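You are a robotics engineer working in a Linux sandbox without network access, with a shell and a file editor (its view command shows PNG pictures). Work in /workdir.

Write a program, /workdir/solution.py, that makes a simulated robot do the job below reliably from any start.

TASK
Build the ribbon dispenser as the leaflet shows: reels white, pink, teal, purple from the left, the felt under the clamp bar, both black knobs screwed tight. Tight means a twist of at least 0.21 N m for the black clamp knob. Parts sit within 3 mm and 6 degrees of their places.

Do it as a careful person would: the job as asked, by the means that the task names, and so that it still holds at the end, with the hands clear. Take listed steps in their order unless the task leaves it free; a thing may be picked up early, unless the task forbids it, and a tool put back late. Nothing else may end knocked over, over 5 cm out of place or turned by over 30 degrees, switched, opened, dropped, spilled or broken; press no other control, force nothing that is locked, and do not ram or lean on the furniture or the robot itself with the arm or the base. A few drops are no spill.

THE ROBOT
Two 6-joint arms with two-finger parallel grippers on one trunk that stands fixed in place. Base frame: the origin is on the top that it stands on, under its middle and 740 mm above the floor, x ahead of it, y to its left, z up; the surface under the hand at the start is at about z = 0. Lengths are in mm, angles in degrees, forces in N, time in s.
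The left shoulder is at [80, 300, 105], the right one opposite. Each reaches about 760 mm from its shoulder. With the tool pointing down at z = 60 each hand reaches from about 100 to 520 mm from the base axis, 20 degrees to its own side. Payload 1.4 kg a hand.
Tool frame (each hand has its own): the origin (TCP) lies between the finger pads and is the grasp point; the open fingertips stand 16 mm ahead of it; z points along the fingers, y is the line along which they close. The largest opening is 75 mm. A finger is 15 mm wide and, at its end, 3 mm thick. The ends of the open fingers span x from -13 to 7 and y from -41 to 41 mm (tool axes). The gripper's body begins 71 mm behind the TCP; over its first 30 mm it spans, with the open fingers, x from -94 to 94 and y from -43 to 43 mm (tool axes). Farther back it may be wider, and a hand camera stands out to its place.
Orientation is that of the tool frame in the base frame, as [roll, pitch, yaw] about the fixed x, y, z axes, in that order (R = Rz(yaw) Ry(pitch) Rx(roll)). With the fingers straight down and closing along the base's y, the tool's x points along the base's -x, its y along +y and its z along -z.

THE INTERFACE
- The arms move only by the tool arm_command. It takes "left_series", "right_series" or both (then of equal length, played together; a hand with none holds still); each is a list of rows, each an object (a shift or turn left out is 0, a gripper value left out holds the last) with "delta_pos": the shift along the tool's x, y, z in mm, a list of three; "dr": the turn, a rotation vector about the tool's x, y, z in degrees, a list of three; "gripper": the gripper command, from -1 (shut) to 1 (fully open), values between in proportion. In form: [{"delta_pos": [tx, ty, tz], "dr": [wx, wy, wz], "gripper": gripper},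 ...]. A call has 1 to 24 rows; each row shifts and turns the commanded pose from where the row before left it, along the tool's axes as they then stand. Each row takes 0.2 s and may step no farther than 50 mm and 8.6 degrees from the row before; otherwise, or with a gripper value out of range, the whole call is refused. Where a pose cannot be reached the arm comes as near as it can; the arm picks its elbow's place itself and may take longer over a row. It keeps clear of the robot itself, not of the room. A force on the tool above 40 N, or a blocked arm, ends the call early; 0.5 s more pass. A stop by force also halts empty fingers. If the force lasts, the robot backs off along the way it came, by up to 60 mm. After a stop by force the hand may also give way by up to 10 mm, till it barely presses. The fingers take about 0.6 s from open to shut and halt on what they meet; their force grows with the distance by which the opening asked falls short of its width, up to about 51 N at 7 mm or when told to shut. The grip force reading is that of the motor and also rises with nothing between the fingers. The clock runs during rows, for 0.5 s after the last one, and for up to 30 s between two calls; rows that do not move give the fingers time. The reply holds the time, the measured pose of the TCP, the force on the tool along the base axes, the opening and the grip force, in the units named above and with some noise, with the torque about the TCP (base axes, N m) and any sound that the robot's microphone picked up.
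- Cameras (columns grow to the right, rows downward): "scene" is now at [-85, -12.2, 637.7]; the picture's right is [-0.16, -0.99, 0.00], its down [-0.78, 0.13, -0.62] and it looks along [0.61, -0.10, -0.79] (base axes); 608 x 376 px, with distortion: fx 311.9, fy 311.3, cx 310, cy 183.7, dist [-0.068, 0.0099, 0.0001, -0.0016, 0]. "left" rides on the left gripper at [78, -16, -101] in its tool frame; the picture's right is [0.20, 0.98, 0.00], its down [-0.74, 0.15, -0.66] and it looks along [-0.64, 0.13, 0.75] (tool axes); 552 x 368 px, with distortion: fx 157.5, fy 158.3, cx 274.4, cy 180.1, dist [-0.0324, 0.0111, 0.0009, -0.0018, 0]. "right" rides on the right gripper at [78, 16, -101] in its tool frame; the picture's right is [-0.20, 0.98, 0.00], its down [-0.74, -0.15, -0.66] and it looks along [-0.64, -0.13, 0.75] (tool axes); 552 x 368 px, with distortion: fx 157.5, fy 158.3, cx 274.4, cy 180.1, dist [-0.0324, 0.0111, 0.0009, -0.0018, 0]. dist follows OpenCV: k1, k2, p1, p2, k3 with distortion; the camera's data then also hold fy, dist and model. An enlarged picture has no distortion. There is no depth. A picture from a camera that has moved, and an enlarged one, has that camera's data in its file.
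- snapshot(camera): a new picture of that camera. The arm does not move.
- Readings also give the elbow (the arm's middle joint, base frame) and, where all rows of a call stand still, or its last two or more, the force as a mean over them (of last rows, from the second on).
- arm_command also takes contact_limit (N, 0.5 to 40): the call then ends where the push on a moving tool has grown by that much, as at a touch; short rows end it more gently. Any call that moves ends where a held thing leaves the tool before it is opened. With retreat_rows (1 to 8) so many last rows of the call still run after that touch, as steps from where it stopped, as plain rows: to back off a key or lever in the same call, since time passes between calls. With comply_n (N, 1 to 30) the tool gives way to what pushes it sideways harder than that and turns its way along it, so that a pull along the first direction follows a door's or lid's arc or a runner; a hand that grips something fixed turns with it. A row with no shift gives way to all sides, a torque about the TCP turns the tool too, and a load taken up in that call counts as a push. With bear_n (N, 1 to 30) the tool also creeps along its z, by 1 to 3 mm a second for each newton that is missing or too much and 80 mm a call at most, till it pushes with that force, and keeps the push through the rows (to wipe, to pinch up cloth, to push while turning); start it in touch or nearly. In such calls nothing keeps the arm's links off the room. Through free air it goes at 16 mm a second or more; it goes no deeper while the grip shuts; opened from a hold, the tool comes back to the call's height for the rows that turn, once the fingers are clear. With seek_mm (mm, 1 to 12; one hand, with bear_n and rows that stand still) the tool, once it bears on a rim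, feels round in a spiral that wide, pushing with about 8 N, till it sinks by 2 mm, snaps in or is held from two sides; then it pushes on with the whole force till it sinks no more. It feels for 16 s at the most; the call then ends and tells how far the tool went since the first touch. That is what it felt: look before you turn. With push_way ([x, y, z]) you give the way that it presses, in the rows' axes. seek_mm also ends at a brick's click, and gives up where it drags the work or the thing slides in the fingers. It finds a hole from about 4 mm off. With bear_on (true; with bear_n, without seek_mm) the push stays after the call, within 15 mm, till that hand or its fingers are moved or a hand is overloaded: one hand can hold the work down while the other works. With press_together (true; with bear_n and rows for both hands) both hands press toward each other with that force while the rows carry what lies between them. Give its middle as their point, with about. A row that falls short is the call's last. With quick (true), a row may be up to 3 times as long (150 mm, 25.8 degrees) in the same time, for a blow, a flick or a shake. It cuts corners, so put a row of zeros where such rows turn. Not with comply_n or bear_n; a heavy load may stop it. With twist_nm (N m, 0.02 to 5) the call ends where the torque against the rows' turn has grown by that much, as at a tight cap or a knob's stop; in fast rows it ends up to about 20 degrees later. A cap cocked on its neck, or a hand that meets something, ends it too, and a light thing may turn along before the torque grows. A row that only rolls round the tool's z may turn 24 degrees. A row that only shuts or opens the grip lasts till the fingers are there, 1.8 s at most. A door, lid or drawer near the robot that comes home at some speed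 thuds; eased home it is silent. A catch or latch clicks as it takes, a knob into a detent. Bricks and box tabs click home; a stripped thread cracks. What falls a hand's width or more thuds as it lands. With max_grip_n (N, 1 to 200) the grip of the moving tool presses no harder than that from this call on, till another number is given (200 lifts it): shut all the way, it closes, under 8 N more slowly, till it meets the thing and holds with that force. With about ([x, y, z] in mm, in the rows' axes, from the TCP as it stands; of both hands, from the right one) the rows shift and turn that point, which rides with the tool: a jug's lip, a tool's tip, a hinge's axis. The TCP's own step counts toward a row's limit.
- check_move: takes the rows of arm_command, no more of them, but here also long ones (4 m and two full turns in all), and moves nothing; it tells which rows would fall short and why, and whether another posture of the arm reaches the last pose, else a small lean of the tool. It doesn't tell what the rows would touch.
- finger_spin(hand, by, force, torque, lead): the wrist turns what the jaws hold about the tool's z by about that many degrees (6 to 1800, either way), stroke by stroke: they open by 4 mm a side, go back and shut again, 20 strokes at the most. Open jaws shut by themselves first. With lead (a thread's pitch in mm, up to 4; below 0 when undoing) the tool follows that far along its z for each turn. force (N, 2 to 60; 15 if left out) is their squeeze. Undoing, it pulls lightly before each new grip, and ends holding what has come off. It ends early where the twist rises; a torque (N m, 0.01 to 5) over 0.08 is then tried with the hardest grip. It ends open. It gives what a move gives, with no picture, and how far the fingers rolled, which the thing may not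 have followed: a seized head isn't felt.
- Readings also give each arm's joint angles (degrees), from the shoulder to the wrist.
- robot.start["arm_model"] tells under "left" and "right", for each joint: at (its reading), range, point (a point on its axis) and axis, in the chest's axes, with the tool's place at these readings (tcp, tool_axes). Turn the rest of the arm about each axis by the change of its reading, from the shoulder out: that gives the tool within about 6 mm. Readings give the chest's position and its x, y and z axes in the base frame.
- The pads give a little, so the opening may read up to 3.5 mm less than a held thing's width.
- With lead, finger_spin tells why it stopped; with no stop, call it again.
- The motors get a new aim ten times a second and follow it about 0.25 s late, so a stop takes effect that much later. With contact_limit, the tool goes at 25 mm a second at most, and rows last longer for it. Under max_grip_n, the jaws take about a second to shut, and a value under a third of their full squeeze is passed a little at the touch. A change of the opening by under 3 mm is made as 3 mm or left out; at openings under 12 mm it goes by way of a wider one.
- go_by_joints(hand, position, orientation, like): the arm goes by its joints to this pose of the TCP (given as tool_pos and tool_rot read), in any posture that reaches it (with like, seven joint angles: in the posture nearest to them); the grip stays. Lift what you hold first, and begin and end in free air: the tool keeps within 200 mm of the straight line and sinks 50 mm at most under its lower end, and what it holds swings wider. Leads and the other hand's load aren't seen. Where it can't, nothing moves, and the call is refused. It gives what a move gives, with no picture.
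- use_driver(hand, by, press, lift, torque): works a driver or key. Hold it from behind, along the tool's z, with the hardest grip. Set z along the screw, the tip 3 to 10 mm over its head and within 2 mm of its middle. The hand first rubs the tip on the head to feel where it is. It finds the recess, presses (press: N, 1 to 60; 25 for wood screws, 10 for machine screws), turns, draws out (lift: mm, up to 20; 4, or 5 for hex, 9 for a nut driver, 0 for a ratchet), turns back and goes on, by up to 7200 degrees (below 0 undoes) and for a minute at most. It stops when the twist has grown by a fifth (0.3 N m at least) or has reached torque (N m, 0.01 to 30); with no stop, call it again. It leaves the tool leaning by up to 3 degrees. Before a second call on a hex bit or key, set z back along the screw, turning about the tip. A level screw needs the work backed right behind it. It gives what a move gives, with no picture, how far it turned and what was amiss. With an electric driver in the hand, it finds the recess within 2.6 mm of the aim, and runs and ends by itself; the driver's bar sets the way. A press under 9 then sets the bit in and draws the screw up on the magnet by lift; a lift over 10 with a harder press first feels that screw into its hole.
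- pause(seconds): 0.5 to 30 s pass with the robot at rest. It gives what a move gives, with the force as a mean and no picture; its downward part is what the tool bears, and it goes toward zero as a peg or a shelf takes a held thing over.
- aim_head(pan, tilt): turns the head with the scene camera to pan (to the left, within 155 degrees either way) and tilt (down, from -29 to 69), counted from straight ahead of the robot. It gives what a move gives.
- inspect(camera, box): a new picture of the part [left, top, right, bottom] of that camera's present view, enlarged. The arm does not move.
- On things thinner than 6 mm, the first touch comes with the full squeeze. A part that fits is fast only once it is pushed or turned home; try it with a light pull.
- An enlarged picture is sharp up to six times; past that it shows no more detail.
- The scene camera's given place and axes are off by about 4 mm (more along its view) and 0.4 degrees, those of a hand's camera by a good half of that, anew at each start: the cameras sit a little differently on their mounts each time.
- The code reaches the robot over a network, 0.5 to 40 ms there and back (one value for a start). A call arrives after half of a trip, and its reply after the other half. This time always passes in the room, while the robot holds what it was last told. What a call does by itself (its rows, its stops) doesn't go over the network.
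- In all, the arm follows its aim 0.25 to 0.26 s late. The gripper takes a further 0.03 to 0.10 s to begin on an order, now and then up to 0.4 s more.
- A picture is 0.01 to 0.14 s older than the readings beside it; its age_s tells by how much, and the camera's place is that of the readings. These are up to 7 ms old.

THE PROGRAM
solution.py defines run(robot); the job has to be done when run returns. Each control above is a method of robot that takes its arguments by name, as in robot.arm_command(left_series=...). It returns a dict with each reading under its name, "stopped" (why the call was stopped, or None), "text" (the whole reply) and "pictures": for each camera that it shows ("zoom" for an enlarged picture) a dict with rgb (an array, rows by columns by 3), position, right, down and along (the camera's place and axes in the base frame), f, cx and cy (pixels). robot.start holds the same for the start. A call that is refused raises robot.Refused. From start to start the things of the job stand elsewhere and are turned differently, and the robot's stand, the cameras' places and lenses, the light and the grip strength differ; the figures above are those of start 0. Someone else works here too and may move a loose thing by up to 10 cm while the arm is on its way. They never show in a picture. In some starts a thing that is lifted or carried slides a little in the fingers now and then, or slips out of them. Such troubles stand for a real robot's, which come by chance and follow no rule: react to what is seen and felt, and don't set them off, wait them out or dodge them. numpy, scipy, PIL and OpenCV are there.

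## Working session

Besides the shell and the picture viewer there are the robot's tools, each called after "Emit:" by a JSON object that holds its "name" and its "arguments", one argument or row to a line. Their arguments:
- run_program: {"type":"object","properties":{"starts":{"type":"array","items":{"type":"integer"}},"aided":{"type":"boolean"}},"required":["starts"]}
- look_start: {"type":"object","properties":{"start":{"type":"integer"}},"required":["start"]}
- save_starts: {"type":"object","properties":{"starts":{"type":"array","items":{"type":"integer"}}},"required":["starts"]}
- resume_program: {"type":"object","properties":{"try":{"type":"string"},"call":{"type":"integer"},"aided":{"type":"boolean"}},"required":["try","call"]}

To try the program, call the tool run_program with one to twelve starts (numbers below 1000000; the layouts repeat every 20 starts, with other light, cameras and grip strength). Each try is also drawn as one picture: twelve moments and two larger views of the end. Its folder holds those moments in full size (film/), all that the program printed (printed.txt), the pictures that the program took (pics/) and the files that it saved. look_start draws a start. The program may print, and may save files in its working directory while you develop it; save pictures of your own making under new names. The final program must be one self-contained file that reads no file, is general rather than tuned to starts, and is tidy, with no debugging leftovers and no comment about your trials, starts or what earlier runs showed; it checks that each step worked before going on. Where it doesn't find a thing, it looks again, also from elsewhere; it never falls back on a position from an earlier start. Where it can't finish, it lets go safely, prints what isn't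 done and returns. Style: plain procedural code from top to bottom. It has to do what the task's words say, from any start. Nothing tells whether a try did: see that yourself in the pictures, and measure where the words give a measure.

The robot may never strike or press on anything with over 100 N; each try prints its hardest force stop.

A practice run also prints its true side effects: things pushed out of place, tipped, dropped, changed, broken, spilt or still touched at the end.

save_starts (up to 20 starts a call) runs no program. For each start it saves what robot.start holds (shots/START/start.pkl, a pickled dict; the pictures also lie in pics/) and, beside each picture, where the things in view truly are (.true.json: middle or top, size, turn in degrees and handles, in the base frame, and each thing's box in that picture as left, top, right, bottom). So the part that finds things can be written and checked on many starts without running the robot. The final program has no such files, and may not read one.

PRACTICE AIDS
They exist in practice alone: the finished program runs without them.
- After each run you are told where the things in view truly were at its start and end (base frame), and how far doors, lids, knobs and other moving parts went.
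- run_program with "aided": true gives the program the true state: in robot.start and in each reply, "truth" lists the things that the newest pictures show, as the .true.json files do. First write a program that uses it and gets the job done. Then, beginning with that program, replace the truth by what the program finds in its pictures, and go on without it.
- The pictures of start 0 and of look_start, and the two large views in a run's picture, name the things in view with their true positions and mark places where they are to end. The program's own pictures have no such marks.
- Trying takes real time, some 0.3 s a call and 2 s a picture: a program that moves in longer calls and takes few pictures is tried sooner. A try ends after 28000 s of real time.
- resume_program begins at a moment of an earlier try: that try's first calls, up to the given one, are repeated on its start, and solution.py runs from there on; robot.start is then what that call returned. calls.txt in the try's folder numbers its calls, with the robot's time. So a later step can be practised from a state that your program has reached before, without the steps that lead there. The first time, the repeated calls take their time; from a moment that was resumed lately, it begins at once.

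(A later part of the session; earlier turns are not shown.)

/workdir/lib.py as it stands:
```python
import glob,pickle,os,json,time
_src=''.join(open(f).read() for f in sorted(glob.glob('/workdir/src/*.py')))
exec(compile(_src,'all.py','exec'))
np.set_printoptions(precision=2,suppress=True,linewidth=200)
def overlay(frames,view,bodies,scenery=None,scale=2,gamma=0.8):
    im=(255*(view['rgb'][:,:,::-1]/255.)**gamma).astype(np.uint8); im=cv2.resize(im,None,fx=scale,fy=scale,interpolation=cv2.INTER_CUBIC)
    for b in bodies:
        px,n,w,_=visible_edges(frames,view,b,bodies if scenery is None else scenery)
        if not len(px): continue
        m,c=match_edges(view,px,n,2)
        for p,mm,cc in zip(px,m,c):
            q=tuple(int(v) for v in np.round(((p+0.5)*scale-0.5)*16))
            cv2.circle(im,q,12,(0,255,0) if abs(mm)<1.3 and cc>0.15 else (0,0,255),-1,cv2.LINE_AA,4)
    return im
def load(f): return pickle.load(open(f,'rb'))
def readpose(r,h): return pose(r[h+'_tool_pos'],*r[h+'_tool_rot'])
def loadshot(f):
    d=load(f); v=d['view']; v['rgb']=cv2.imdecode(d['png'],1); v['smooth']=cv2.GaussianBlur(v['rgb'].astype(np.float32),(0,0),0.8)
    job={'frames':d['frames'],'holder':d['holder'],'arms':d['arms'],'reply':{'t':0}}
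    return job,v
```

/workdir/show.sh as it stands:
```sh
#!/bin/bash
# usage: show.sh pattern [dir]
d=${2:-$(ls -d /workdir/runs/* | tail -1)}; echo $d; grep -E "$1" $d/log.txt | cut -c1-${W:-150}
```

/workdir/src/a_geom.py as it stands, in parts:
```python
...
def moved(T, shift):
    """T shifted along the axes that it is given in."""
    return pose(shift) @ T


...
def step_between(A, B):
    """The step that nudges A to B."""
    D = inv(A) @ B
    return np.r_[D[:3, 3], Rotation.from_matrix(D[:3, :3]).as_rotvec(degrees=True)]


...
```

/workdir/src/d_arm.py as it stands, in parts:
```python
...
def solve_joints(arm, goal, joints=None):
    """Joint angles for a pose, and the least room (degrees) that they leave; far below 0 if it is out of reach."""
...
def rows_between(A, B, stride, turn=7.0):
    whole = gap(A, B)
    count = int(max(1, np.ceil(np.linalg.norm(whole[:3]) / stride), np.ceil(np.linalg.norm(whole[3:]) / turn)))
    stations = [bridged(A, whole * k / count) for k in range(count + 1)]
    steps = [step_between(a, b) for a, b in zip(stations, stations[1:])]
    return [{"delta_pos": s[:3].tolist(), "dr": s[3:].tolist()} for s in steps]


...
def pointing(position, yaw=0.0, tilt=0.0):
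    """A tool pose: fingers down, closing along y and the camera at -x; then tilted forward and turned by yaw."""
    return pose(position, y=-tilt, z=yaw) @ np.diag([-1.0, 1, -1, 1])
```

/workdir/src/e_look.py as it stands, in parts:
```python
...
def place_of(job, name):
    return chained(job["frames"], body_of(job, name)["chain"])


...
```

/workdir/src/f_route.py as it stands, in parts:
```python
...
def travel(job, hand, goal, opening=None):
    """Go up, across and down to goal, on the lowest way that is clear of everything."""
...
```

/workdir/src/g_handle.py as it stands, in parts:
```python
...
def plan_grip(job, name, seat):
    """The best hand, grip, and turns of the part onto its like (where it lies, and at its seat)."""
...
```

Emit:
{"name": "run_program", "arguments": {
  "starts": [0,5]
}}

```text
start 0: the program ran to its end; ended at 688 s after 529 calls; force stops 0; side effects: none; picture: runs/022_start0/film.png
truly, at the start (base frame, mm): wooden upright middle [385.0, 336.0, 47.0], turned -90.0 degrees; wooden upright middle [385.0, 290.0, 47.0], turned -90.0 degrees; wooden upright middle [386.0, 244.0, 47.0], turned -90.0 degrees; wooden upright middle [386.0, 198.0, 47.0], turned -90.0 degrees; wooden upright middle [386.0, 152.0, 47.0], turned -90.0 degrees; white lace reel middle [383.0, -320.0, 34.0], turned 2.0 degrees; pink ribbon reel middle [287.0, -414.0, 34.0], turned 2.0 degrees; teal ribbon reel middle [387.0, -410.0, 34.0], turned 2.0 degrees; purple ribbon reel middle [283.0, -324.0, 34.0], turned 2.0 degrees; green felt strip middle [241.0, 244.0, 19.0], turned -90.0 degrees; silver clamp bar middle [296.0, 244.0, 20.0], turned -90.0 degrees; black clamp knob middle [314.0, -262.0, 15.0], turned -170.0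 degrees; black clamp knob middle [408.0, -225.0, 15.0], turned -130.0 degrees; board of uprights middle [331.0, 244.0, 8.0], turned -90.0 degrees; board of reels middle [334.0, -342.0, 7.0], turned -88.0 degrees; small pink lace top middle [602.0, 277.0, 31.0], its own corners (two of the hem, then the upper outer ends) [[618.0, 350.0, 10.0], [666.0, 185.0, 2.0], [597.0, 252.0, 1.0], [583.0, 273.0, 1.0]], the middle of its top edge [662.0, 247.0, 2.0], 15% lying open
truly, at the end (base frame, mm): wooden upright middle [386.0, 292.0, 47.0], turned -90.0 degrees; wooden upright middle [343.0, -147.0, 51.0], turned -90.0 degrees; wooden upright middle [386.0, 169.0, 29.0], turned -90.0 degrees; wooden upright middle [387.0, 116.0, 31.0], turned -90.0 degrees; wooden upright middle [386.0, 73.0, 28.0], turned -90.0 degrees; white lace reel middle [383.0, -320.0, 34.0], turned 2.0 degrees; pink ribbon reel middle [287.0, -414.0, 34.0], turned 2.0 degrees; teal ribbon reel middle [387.0, -410.0, 34.0], turned 2.0 degrees; purple ribbon reel middle [283.0, -324.0, 34.0], turned 2.0 degrees; green felt strip middle [259.0, -60.0, 26.0], turned -90.0 degrees; silver clamp bar middle [259.0, -60.0, 33.0], turned -90.0 degrees; black clamp knob middle [260.0, 44.0, 43.0], turned 148.0 degrees; black clamp knob middle [259.0, -164.0, 43.0], turned -158.0 degrees; board of reels middle [334.0, -342.0, 7.0], turned -88.0 degrees; board of uprights middle [331.0, 200.0, 8.0], turned -90.0 degrees
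Not done: upright 4 could not be put in

start 5: the program ran to its end; ended at 573 s after 461 calls; force stops 0; side effects: none; picture: runs/022_start5/film.png
truly, at the start (base frame, mm): wooden upright middle [402.0, 329.0, 47.0], turned -92.0 degrees; wooden upright middle [400.0, 283.0, 47.0], turned -92.0 degrees; wooden upright middle [399.0, 237.0, 47.0], turned -92.0 degrees; wooden upright middle [398.0, 191.0, 47.0], turned -92.0 degrees; wooden upright middle [397.0, 145.0, 47.0], turned -92.0 degrees; white lace reel middle [374.0, -329.0, 34.0], turned 0.0 degrees; pink ribbon reel middle [274.0, -418.0, 34.0], turned 0.0 degrees; teal ribbon reel middle [374.0, -419.0, 34.0], turned 0.0 degrees; purple ribbon reel middle [274.0, -328.0, 34.0], turned 0.0 degrees; green felt strip middle [254.0, 241.0, 19.0], turned -92.0 degrees; silver clamp bar middle [309.0, 239.0, 20.0], turned -92.0 degrees; black clamp knob middle [265.0, -276.0, 15.0], turned -62.0 degrees; black clamp knob middle [390.0, -214.0, 11.0], turned -178.0 degrees; board of uprights middle [344.0, 238.0, 8.0], turned -92.0 degrees; board of reels middle [324.0, -348.0, 7.0], turned -90.0 degrees; small pink lace top middle [602.0, 277.0, 31.0], its own corners (two of the hem, then the upper outer ends) [[618.0, 350.0, 10.0], [666.0, 185.0, 2.0], [597.0, 252.0, 1.0], [583.0, 273.0, 1.0]], the middle of its top edge [662.0, 247.0, 2.0], 15% lying open
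truly, at the end (base frame, mm): wooden upright middle [402.0, 329.0, 47.0], turned -92.0 degrees; wooden upright middle [401.0, 283.0, 47.0], turned -92.0 degrees; wooden upright middle [399.0, 237.0, 47.0], turned -92.0 degrees; wooden upright middle [398.0, 191.0, 47.0], turned -92.0 degrees; wooden upright middle [397.0, 145.0, 47.0], turned -92.0 degrees; white lace reel middle [374.0, -329.0, 34.0], turned 0.0 degrees; pink ribbon reel middle [274.0, -418.0, 34.0], turned 0.0 degrees; teal ribbon reel middle [374.0, -419.0, 34.0], turned 0.0 degrees; purple ribbon reel middle [274.0, -328.0, 34.0], turned 0.0 degrees; green felt strip middle [260.0, -59.0, 27.0], turned -90.0 degrees; silver clamp bar middle [259.0, -60.0, 37.0], turned -90.0 degrees; black clamp knob middle [260.0, -164.0, 51.0], turned -117.0 degrees; black clamp knob middle [260.0, 44.0, 44.0], turned -13.0 degrees; dispenser base middle [315.0, -60.0, 25.0], turned -90.0 degrees; board of reels middle [324.0, -348.0, 7.0], turned -90.0 degrees; dispenser leaflet middle [585.0, -60.0, 133.0], turned -90.0 degrees
Not done: knob 1 does not get tight
```

```bash
cd /workdir; W=130 ./show.sh "MISHAP|PLAN|FINAL [fbu]|TIGHT|GRIP|HELD|STROKES|FAILED|CHECK" runs/022_start0; W=130 ./show.sh "MISHAP|PLAN|FINAL [fbu]|TIGHT|GRIP|HELD|STROKES|FAILED|CHECK" runs/022_start5
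```

```text
runs/022_start0
  41.1 PLAN felt -13.4 left tilt 5 pick [ 3.88 -3.91 89.37] seat 0
  61.6 GRIP felt [ 0.31  0.28  0.12 -0.14  0.19 -0.01]
  65.1 HELD felt [ 0.16 -0.95  1.71 -1.31  0.23 -0.4 ]
  90.7 FINAL felt [ 0.35 -0.58  1.49 -0.26 -0.04  0.11] 0.93
  90.7 CHECKPOINT felt
  90.7 PLAN bar -0.0 left tilt 5 pick [ 3.94 -3.97 89.49] seat 0
  92.6 MISHAP bar is not where it was
 131.8 PLAN bar -0.0 left tilt 5 pick [ 3.88 -3.93 89.44] seat 0
 144.7 GRIP bar [ 0.02 -0.82  0.21  0.07  0.02  0.04]
 147.3 HELD bar [ 0.16  0.52 -0.3   0.07 -0.15 -0.01]
 166.2 FINAL bar [ 0.03 -0.17  0.27  0.18 -0.05 -0.2 ] 0.97
 166.2 CHECKPOINT bar
 166.2 PLAN knob 1 -0.1 right tilt 5 pick [ -0.88  -4.94 -19.99] seat 0
 178.9 GRIP knob 1 [-0.33 -0.2   1.03 -1.01 -0.27  0.  ]
 181.8 HELD knob 1 [ 1.12 -0.12  1.91 -1.14 -0.04 -0.29]
 204.6 STROKES knob 1 (np.float64(164.06678861908054), 'left', 37.5, 180)
 363.6 TIGHT knob 1 0.57
 363.6 CHECKPOINT knob1
 382.9 PLAN knob 2 -0.0 right tilt 5 pick [-0.01 -5.    0.  ] seat 0
 400.7 GRIP knob 2 [-0.3   1.    0.08 -0.28 -0.07  0.06]
 404.2 HELD knob 2 [ 1.31  0.1   1.21 -0.27 -0.28  0.25]
 414.3 STROKES knob 2 (np.float64(167.9499026442175), 'right', 127.5, 180)
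 566.0 TIGHT knob 2 0.61
 566.0 CHECKPOINT knob2
 566.0 PLAN upright 2 -0.6 left tilt 40 pick [ -0.14 -39.97  -0.36] seat 0
 578.2 GRIP upright 2 [-0.21  0.74 -0.05 -0.18 -1.12  0.38]
 580.7 HELD upright 2 [-0.59 -0.35  1.2  -0.25  0.3  -0.02]
 596.0 FINAL upright 2 [-0.07  0.07 -0.36 -0.06  0.16 -0.1 ] 0.92
 596.0 CHECKPOINT upright2
 596.0 PLAN upright 5 -0.0 left tilt 25 pick [ -0.13 -24.97  -0.46] seat 0
 597.8 MISHAP upright 5 is not where it was
 603.0 PLAN upright 3 -0.8 left tilt 25 pick [ -0.01 -24.99  -0.12] seat 0
 629.4 MISHAP upright 3 is not where it was
 634.0 PLAN upright 4 -0.8 left tilt 25 pick [ -0.02 -24.99  -0.13] seat 0
 654.7 MISHAP upright 4 is not where it was
 661.4 PLAN upright 4 -0.8 left tilt 25 pick [ -0.04 -25.    -0.21] seat 0
 679.8 MISHAP upright 4 is not where it was
 688.0 FAILED upright 4 could not be put in
runs/022_start5
  11.1 PLAN felt -0.0 left tilt 5 pick [ 4.03 -3.94 91.45] seat 0
  35.8 GRIP felt [-0.72  0.71 -0.4   0.65  0.03  0.17]
  39.7 HELD felt [ 0.03  0.72 -0.18  0.01 -0.86  0.02]
  60.9 FINAL felt [ 0.55  0.27 -0.15 -0.05 -0.07  0.12] 0.88
  60.9 CHECKPOINT felt
  60.9 PLAN bar -0.0 left tilt 5 pick [ 4.03 -3.91 91.38] seat 0
  70.3 GRIP bar [ 0.52  1.37 -0.66  1.1   0.14 -0.31]
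  73.6 HELD bar [ 0.13 -1.7   1.25 -0.38 -1.29 -0.13]
 100.7 FINAL bar [-0.11 -0.67  1.59 -0.43 -0.16  0.  ] 0.94
 100.7 CHECKPOINT bar
 100.7 PLAN knob 2 -0.8 right tilt 20 pick [ -2.12   9.9  -98.46] seat 0
 116.8 GRIP knob 2 [-0.54  0.77  0.13  0.59  0.11 -0.1 ]
 119.7 HELD knob 2 [ 0.62  0.19  0.75  0.33 -0.4  -0.16]
 138.4 STROKES knob 2 (np.float64(163.84196253323785), 'left', 37.5, 180)
 280.5 TIGHT knob 2 0.62
 280.5 CHECKPOINT knob2
 280.5 PLAN knob 1 -0.4 right tilt 5 pick [ -3.49  -4.16 -79.95] seat 0
 295.9 GRIP knob 1 [ 0.82 -0.65  0.11  0.82  0.33 -0.33]
 299.0 HELD knob 1 [ 1.19  0.23  1.52  0.38 -0.71  0.  ]
 318.5 STROKES knob 1 (np.float64(167.92811382649134), 'right', 127.5, 180)
 572.5 MISHAP knob 1 does not get tight
 572.5 FAILED knob 1 does not get tight
```

View /workdir/runs/022_start0/film.png

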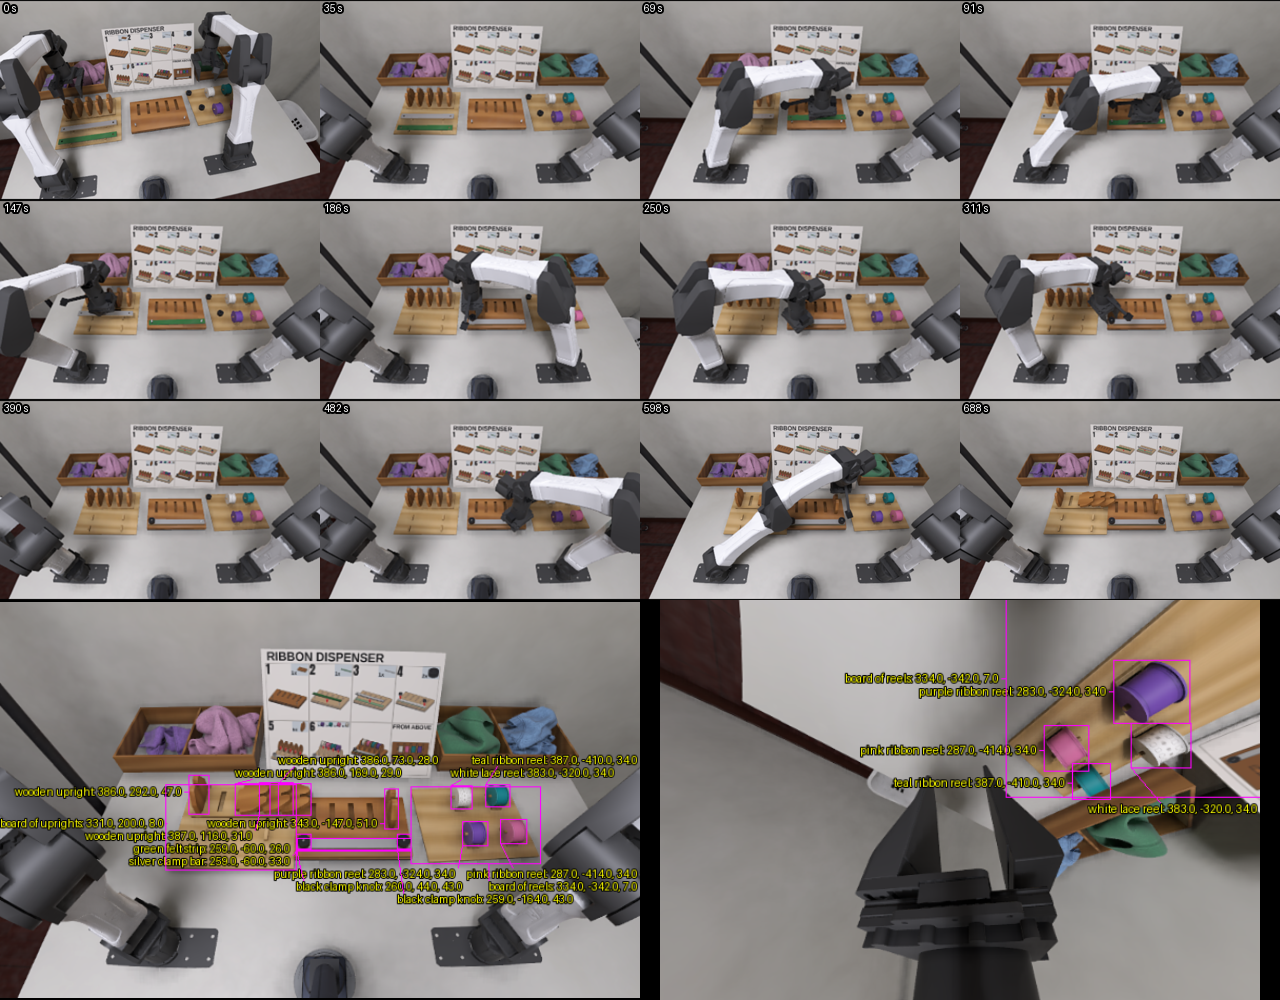

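```bash
cd /workdir && grep -E "SPOT" runs/022_start0/log.txt | cut -c1-100 | head -32; grep -n -A9 "PLAN bar" runs/022_start0/log.txt | head -10 | cut -c1-260;  grep -n -A9 "PLAN upright 5" runs/022_start0/log.txt | cut -c1-260
```

```text
  11.3 SPOT base 0.96 [312.64 -56.21  -1.01  -0.01   0.02   0.26]
  11.3 SPOT rack 0.79 [369.93 246.44   0.    -0.03   0.1   -0.1 ]
  11.3 SPOT tray 0.8 [ 333.64 -338.34   -0.07    0.06    0.08    2.66]
  11.3 SPOT felt 0.49 [245.58 255.5   -0.02   0.01  -0.     0.18]
  11.3 SPOT bar 0.89 [ 292.63  246.99   16.     -0.     -0.06 -179.56]
  11.3 SPOT knob 1 0.98 [ 313.03 -258.21    8.19    0.      0.      0.  ]
  11.3 SPOT knob 2 0.97 [ 407.42 -220.94    8.18    0.      0.     -0.  ]
  11.3 SPOT upright 1 0.76 [381.6  247.07   8.05  -0.03   0.01   0.34]
  11.3 SPOT upright 2 0.72 [ 381.52  293.1     8.03   -0.02   -0.01 -179.76]
  11.3 SPOT upright 3 0.87 [383.06 155.69   8.01   0.01  -0.     0.45]
  11.3 SPOT upright 4 0.77 [382.4  201.47   8.06  -0.01   0.02   0.37]
  11.3 SPOT upright 5 0.72 [ 381.27  339.08    8.01   -0.02    0.04 -179.53]
  11.3 SPOT white 0.7 [ 382.19 -316.6    34.2     0.      0.01 -179.94]
  11.3 SPOT pink 0.85 [ 286.69 -409.74   34.19   -0.02   -0.      0.62]
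  11.3 SPOT teal 0.79 [ 386.6  -405.69   34.19   -0.01   -0.      1.74]
  11.3 SPOT purple 0.84 [ 282.47 -320.16   34.21   -0.01    0.      1.43]
  28.4 SPOT felt 0.34 [253.16 307.09   0.01  -0.    -0.01  10.99]
  41.1 SPOT felt 0.61 [ 235.58  273.14    0.06   -0.      0.05 -179.43]
  96.7 SPOT base 0.21 [312.48 -56.2    0.07   0.01  -0.01   0.23]
  96.7 SPOT rack 0.64 [325.34 246.67   0.     0.01  -0.03   0.26]
  96.7 SPOT tray 0.81 [ 333.71 -338.5    -0.12    0.12    0.11    2.54]
  96.7 SPOT bar 0.52 [292.63 246.77  16.    -0.04   0.     0.37]
  96.7 SPOT knob 1 0.98 [ 313.   -258.2     8.18    0.      0.01    0.  ]
  96.7 SPOT knob 2 0.43 [ 75.09 208.63  -0.    -0.    -0.     0.  ]
  96.7 SPOT upright 1 0.25 [ 287.8  -161.21   16.     -0.01   -0.03  167.29]
  96.7 SPOT upright 2 0.77 [ 381.53  293.18    8.02   -0.04    0.01 -179.62]
  96.7 SPOT upright 3 0.25 [ 287.8  -161.21   16.     -0.01   -0.03  167.29]
  96.7 SPOT upright 4 0.25 [ 287.8  -161.21   16.     -0.01   -0.03  167.29]
  96.7 SPOT upright 5 0.81 [ 381.21  339.03    8.     -0.04    0.04 -179.53]
  96.7 SPOT white 0.68 [ 382.68 -316.53   34.2     0.     -0.01 -178.15]
  96.7 SPOT pink 0.85 [ 286.63 -409.67   34.17   -0.04   -0.      0.92]
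  96.7 SPOT teal 0.86 [ 386.66 -405.83   34.17   -0.01   -0.      2.57]
273:  90.7 PLAN bar -0.0 left tilt 5 pick [ 3.94 -3.97 89.49] seat 0
274-  90.7 travel left z 95 95 clear 27.3 room 13.0
275-  92.6 send left 17 at [255.59 -26.87  64.79] lag [ 41.1  302.6   13.62 -14.45   0.12   0.16] F [0.3, -1.5, 0.4] w 42.6  ['left hand out of reach, approached as far as the arm can: row 1 (row 1: joint 4 at its end (1 is at the shoulder); short by 23.0 mm a
276-  92.6 fit {'base': 0.99, 'rack': 0.18, 'tray': 0.0, 'bar': 0.0, 'knob 1': 0.0, 'knob 2': 0.0, 'upright 1': 0.0, 'upright 2': 0.0, 'upright 3': 0.0, 'upright 4': 0.0, 'upright 5': 0.0, 'white': 0.0, 'pink': 0.0, 'teal': 0.0, 'purple': 0.0, 'felt': 0.89} le
277-  92.6    shot 42
278-  92.6 fit {'base': 1.0, 'rack': 0.1, 'tray': 0.0, 'bar': 0.0, 'knob 1': 0.0, 'knob 2': 0.0, 'upright 1': 0.0, 'upright 2': 0.0, 'upright 3': 0.0, 'upright 4': 0.0, 'upright 5': 0.0, 'white': 0.0, 'pink': 0.0, 'teal': 0.0, 'purple': 0.0, 'felt': 0.0} left:
279-  92.6    shot 43
280-  92.6 MISHAP bar is not where it was
281-  92.6    shot 44
282-  92.6    shot 45
1003: 596.0 PLAN upright 5 -0.0 left tilt 25 pick [ -0.13 -24.97  -0.46] seat 0
1004- 596.0 travel left z 134 134 clear 25.6 room 34.4
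1005- 597.8 send left 23 at [ 358.46 -144.98  108.39] lag [ 41.16 488.68   3.97   2.79  11.96   0.33] F [-0.5, 0.3, 0.1] w 28.1  ["left hand out of reach, approached as far as the arm can: row 1 (row 1: the arm can't take that pose from this posture; short by 
1006- 597.8 fit {'base': 0.98, 'rack': 0.49, 'tray': 0.86, 'knob 1': 0.0, 'upright 2': 0.87, 'upright 5': 0.0, 'white': 0.81, 'pink': 0.0, 'teal': 0.97, 'purple': 0.0, 'felt': 0.0, 'bar': 0.0, 'knob 2': 0.0} left: [-0.21 -0.18  0.26  0.07 -0.01  0.11] +-[0.38 
1007- 597.8    shot 157
1008- 597.8 fit {'base': 0.0, 'rack': 0.42, 'tray': 0.0, 'knob 1': 0.0, 'upright 2': 0.0, 'upright 5': 0.03, 'white': 0.0, 'pink': 0.0, 'teal': 0.0, 'purple': 0.0, 'felt': 0.0, 'bar': 0.0, 'knob 2': 0.0} left: [-0.01  0.27 -0.43 -0.2  -0.   -0.02] +-[1.45 1.79
1009- 597.8    shot 158
1010- 597.8 MISHAP upright 5 is not where it was
1011- 597.8    shot 159
1012- 597.8    shot 160
```

```bash
cd /workdir && sed -n '268,272p;275p' runs/022_start0/log.txt | grep -v fit | cut -c1-700; sed -n '1005p' runs/022_start0/log.txt | cut -c150-700;  awk 'NR>1012' runs/022_start0/log.txt | grep -E "send|travel|grip|PLAN" | head -12 | cut -c1-330; grep -c "out of reach" runs/022_*/log.txt
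```

```text
  90.7 send left 4 at [255.3  -27.61  66.35] lag [-0.05 -1.37  2.87  0.27 -0.25 -0.17] F [-0.4, 2.5, -0.1] w 30.4  
  90.7    shot 41
  90.7 FINAL felt [ 0.35 -0.58  1.49 -0.26 -0.04  0.11] 0.93
  90.7 CHECKPOINT felt
  92.6 send left 17 at [255.59 -26.87  64.79] lag [ 41.1  302.6   13.62 -14.45   0.12   0.16] F [0.3, -1.5, 0.4] w 42.6  ['left hand out of reach, approached as far as the arm can: row 1 (row 1: joint 4 at its end (1 is at the shoulder); short by 23.0 mm and 0.0 degrees)']
 approached as far as the arm can: row 1 (row 1: the arm can't take that pose from this posture; short by 23.0 mm and 0.0 degrees)"]
 599.5 grip left 42 -> 42.2 0.0 F [2.4, -1.9, -2.0] 
 600.3 send left 2 at [ 357.41 -142.72  103.58] lag [ 1.14  0.02 36.01  0.46  0.23 -0.02] F [3.8, -7.4, 1.1] w 42.2  ["left hand out of reach, approached as far as the arm can: row 1 (row 1: the arm can't take that pose from this posture; short by 13.0 mm and 1.0 degrees)"]
 600.3 travel left z 134 150 clear 24.5 room 14.7
 601.5 send left 29 at [ 357.78 -141.69  111.69] lag [-221.61  640.83   33.67   -5.87   29.44   33.83] F [-4.2, 4.9, 1.0] w 42.2  ["left hand out of reach, approached as far as the arm can: row 1 (row 1: the arm can't take that pose from this posture; short by 24.0 mm and 0.0 degrees)"]
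 603.0 send left 29 at [374.94 -57.31 103.58] lag [-19.2  -84.3    9.3    3.89 -13.02  -1.56] F [-7.2, 8.9, -5.8] w 42.2  
 603.0 PLAN upright 3 -0.8 left tilt 25 pick [ -0.01 -24.99  -0.12] seat 0
 603.0 travel left z 134 134 clear 22.0 room 15.3
 629.4 send left 9 at [344.83  73.94 115.12] lag [-19.15 -86.61   9.5    4.21 -13.36  -2.05] F [8.1, -3.8, 3.1] w 28.1  
 631.1 grip left 42 -> 42.2 0.1 F [-0.3, -0.2, -1.1] 
 632.5 send left 4 at [364.91 163.12 138.84] lag [-20.76 -88.59  19.05   3.81 -12.78  -1.7 ] F [-1.3, 0.1, -0.7] w 42.2  
 632.5 travel left z 139 150 clear 30.0 room 8.5
 634.0 send left 21 at [377.24 242.62 112.89] lag [-244.27  252.57   39.7    17.37  -14.9    26.55] F [-9.9, 0.1, -3.5] w 42.2  ['left hand out of reach, approached as far as the arm can: row 4 (row 4: joint 4 at its end (1 is at the shoulder); short by 6.0 mm and 1.0 degrees)']
runs/022_start0/log.txt:11
runs/022_start5/log.txt:0
```

```bash
cd /workdir && ls runs/022_start0 | head -30 | tr '\n' ' '; grep -nE " (90\.[0-9]|92\.[0-9]) s" runs/022_start0/calls.txt; python3 - <<'E'
from lib import *
import lib
job=load('runs/022_start0/cp_felt.pkl'); job['reply']={'t':0}; arm=job['arms']['left']
print(arm['joints'],arm['offsets'],step_between(pointing((0,0,0)),arm['aim']))
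lib.log=lambda job,*a: print(*a)
def fake(job,hand,aims,stride=30.0,opening=None,**o):
    a=job['arms'][hand]['aim']
    for aim in aims:
        print(aim[:3,3],[np.round(r['delta_pos']+r['dr'],1).tolist() for r in rows_between(a,aim,stride)][:1],solve_joints(arm,aim,arm['joints'])); a=aim
lib.send=fake
hand,grip,turn,_=plan_grip(job,'bar',STEPS[1][1])
travel(job,hand,moved(place_of(job,'bar')@turn@grip,(0,0,45)),42)
E
```

```text
calls.txt cp_bar.pkl cp_felt.pkl cp_knob1.pkl cp_knob2.pkl cp_upright2.pkl film film.png log.txt o pics printed.txt solution.py 85:85 90.7 s arm_command
86:86 90.7 s inspect
87:87 92.6 s arm_command
88:88 92.6 s snapshot
[ 64.9  46.2  55.   87.6  95.7 -24.5] [-0.82  0.33  0.56  0.16 -1.23 -0.98 -1.15  4.44 -1.38] [-255.55  -36.77  -73.47   -9.66    6.94   89.6 ]
PLAN bar -0.0 left tilt 5 pick [ 3.94 -3.97 89.49] seat 0
travel left z 95 95 clear 27.3 room 13.0
[255.53 -35.07  95.56] [[5.7, 0.6, -21.4, 0.3, -0.3, -0.1]] (array([ 64.83,  46.98,  47.86,  93.92,  95.67, -24.48]), np.float64(-5.916046123253665))
[255.59 -35.27 101.18] [[0.4, 0.1, -2.8, -2.9, -5.2, -0.7]] (array([ 65.22,  32.42,  68.59,  75.84,  96.7 , -24.01]), np.float64(12.164077040360183))
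[255.59 -35.27 101.18] [[-0.0, -0.0, 0.0, -0.0, -0.0, 0.0]] (array([ 65.22,  32.42,  68.59,  75.84,  96.7 , -24.01]), np.float64(12.164077040360183))
[296.32 267.24 101.15] [[27.4, 4.1, 0.5, -0.5, -0.5, 0.0]] (array([ 16.83, -18.29, 126.01,  57.98,  88.31, -72.75]), np.float64(26.98660694193174))
[296.8  267.2   84.12] [[0.8, -1.7, 8.3, 5.9, 0.9, -0.4]] (array([ 15.48,  -6.46, 119.44,  64.66,  86.37, -73.85]), np.float64(23.335952497415036))
```

```bash
cd /workdir && awk '$1>65 && $1<91' runs/022_start0/log.txt | grep MISS | cut -c1-100; echo; awk '$1>40 && $1<101' runs/022_start5/log.txt | grep -E "MISS|FINAL" | cut -c1-100; grep "FINAL knob" runs/022_start5/log.txt | awk '{printf "%s ",$0; print ""}' | sed 's/.*\[//; s/\].*//' | awk '{printf "%s ",$3}'
```

```text
  68.9 MISS [ 2.54  1.7  39.2  -0.42 -0.66  0.53] 13.2 3.9 0.0
  71.3 MISS [-0.61  1.85 30.7   0.55 -0.11  0.05] 4.7 2.1 0.0
  72.7 MISS [-0.77 -0.45 29.86  0.06  0.1   0.03] 3.9 0.9 0.0
  74.4 MISS [-0.02 -1.02 22.62 -0.2  -0.12  0.03] -3.4 1.1 0.0
  76.1 MISS [-0.15 -0.72 15.05 -0.23 -0.1   0.01] -11.0 0.8 0
  77.9 MISS [-0.06 -0.8  10.64 -0.5  -0.22 -0.01] -15.4 0.9 0.4
  79.5 MISS [ 0.12 -0.89  8.12 -1.68  0.1  -0.01] -17.9 1.0 4.0
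  80.9 MISS [ 0.38 -0.87  5.98 -2.45  0.56  0.07] -20.0 1.1 7.5
  82.3 MISS [ 0.42 -0.88  5.82 -2.43  0.09  0.09] -20.2 1.1 7.9
  83.6 MISS [ 0.47 -0.88  5.77 -2.39  0.18  0.08] -20.2 1.1 9.8
  85.1 MISS [ 0.5  -0.88  5.69 -2.3   0.01  0.1 ] -20.3 1.1 9.9
  86.5 MISS [ 0.47 -0.79  5.74 -2.38 -0.33  0.04] -20.3 1.0 9.9
  87.8 MISS [ 0.36 -0.79  5.7  -2.21  0.14  0.12] -20.3 1.0 10.0

  43.3 MISS [ 0.4   6.55 46.73  0.53 -0.84 -0.15] 20.7 7.3 0.0
  46.1 MISS [ 0.83  1.52 30.24  0.49 -0.36  0.27] 4.2 1.7 0.0
  47.4 MISS [-1.16 -0.   25.61  0.24  0.43  0.14] -0.4 1.6 0.0
  49.2 MISS [-1.15  0.02 25.61  0.2   0.21  0.13] -0.4 1.5 0
  50.6 MISS [-1.13  0.02 25.58  0.2   0.04  0.13] -0.4 1.5 5.0
  51.9 MISS [-0.22 -0.77 25.15 -0.32  0.05 -0.13] -0.8 0.9 10.0
  53.1 MISS [ 0.57 -1.14 22.3  -0.38  0.08 -0.24] -3.7 1.3 9.6
  54.7 MISS [ 0.36  0.16 15.21 -0.37 -0.12 -0.3 ] -10.8 1.0 7.1
  56.4 MISS [0.68 0.53 6.92 0.35 0.23 0.02] -19.1 0.8 2.9
  58.0 MISS [0.65 0.36 1.31 0.28 0.19 0.02] -24.7 0.8 1.7
  60.9 FINAL felt [ 0.55  0.27 -0.15 -0.05 -0.07  0.12] 0.88
  77.5 MISS [ 4.63  9.01 36.08  1.78 -0.35  0.06] 15.1 10.1 0.0
  80.4 MISS [-0.35  1.6  24.69  0.19 -0.12 -0.16] 3.7 1.8 0.0
  81.7 MISS [-0.48  0.68 21.97  0.04 -0.04  0.37] 1.0 1.3 0.0
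  83.2 MISS [ 0.5  -0.88 21.12 -0.41 -0.19  0.09] 0.1 1.0 0
  84.8 MISS [-0.14 -0.71 15.65  0.1   0.22 -0.02] -5.4 0.8 4.1
  86.5 MISS [-0.02 -1.04  9.38 -0.09  0.11 -0.11] -11.6 1.2 3.7
  88.2 MISS [-0.01 -0.89  4.84 -0.93 -0.15 -0.09] -16.2 1.0 3.7
  89.7 MISS [ 0.02 -0.91  4.74 -0.92 -0.   -0.07] -16.3 1.0 5.5
  91.1 MISS [ 0.04 -0.89  4.7  -0.95 -0.2  -0.08] -16.3 1.0 9.2
  92.4 MISS [ 0.01 -0.84  4.7  -0.97  0.3  -0.1 ] -16.3 0.9 10.0
  93.8 MISS [ 0.11 -0.88  4.6  -0.98  0.28 -0.12] -16.4 1.0 10.0
  95.2 MISS [-0.01 -0.83  4.98 -0.79 -0.31 -0.08] -16.0 0.9 9.9
  96.5 MISS [-0.06 -0.81  5.58 -0.46  0.09 -0.05] -15.4 0.9 10.4
  97.9 MISS [-0.11 -0.79  5.25 -0.69  0.11 -0.04] -15.7 0.9 11.0
 100.7 FINAL bar [-0.11 -0.67  1.59 -0.43 -0.16  0.  ] 0.94
5.38 5.85 5.38 5.05 4.58 4.14 3.47 3.1 2.5 1.87 1.34 0.79 0.97 5.67 6.15 6.72 6.94 6.92 6.84 7.04 7.33 7.36 7.87 7.68 7.92 8.06 7.79 8.01 7.75 7.95 8.04 7.99 8.01 8.22 
```

```bash
cd /workdir && awk '$1>80 && $1<101' runs/022_start5/log.txt | grep -E "send|grip" | cut -c1-140; awk '$1>85 && $1<90' runs/022_start5/log.txt | grep shot | tr '\n' ' '
```

```text
  80.4 send left 5 at [261.12 -31.31  69.35] lag [-1.03 -1.16  0.91 -0.93  0.12  0.29] F [-0.3, 0.3, -1.1] w 21.6  
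  81.7 send left 1 at [261.46 -31.95  66.86] lag [-0.42 -1.81  3.13 -0.83  0.22 -0.06] F [1.4, -1.8, -0.6] w 21.6  
  83.2 send left 2 at [262.32 -33.53  65.6 ] lag [-0.66 -0.87 -0.89 -0.56  0.44 -0.16] F [-0.1, 0.4, -0.7] w 21.6  
  84.8 send left 2 at [262.23 -32.89  60.62] lag [-0.97 -0.5  -0.3  -0.58  0.26 -0.17] F [0.3, 0.0, -1.2] w 21.6  
  86.5 send left 3 at [261.09 -34.05  54.56] lag [-0.11  1.04 -0.47 -0.57  0.14  0.03] F [3.8, -5.6, 1.1] w 21.6  
  88.2 send left 3 at [263.01 -32.88  49.66] lag [-1.27  1.35 -1.99 -0.05  0.3  -0.11] F [-2.1, 4.5, -0.5] w 21.6  
  89.7 send left 2 at [260.99 -33.66  49.3 ] lag [-0.36  2.28 -4.99  0.47  0.28  0.02] F [-1.7, 4.3, 1.3] w 21.6  
  91.1 send left 1 at [261.87 -33.46  49.52] lag [-0.32  2.93 -5.26  1.1   0.5   0.06] F [-0.8, 3.1, 0.2] w 21.6  
  92.4 send left 1 at [262.12 -32.93  49.47] lag [-0.64  3.05 -4.56  1.11  0.17  0.13] F [-3.1, 6.1, -0.7] w 21.6  
  93.8 send left 1 at [261.91 -33.63  49.78] lag [-0.38  4.11 -4.1   1.57 -0.09  0.33] F [-0.7, 3.0, 0.3] w 21.6  
  95.2 send left 1 at [261.65 -33.6   50.25] lag [-0.62  4.52 -4.25  1.69  0.18  0.31] F [-1.1, 2.9, -0.3] w 21.6  
  96.5 send left 1 at [262.17 -33.6   50.72] lag [-0.55  4.65 -4.28  1.55  0.05  0.24] F [-1.1, 3.4, -1.4] w 21.6  
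  97.9 send left 1 at [261.65 -33.7   50.52] lag [-0.46  5.52 -3.57  1.6  -0.12  0.29] F [-2.5, 5.6, -1.0] w 21.6  
  99.4 grip left 31 -> 31.6 0.1 F [0.6, -0.8, 1.2] 
 100.7 send left 4 at [260.66 -28.99  74.48] lag [ 0.84  0.02  2.93 -0.21 -0.31  0.31] F [0.0, 1.5, -1.5] w 31.6  
  86.5    shot 49   86.5    shot 50   88.2    shot 51   88.2    shot 52   89.7    shot 53   89.7    shot 54 
```

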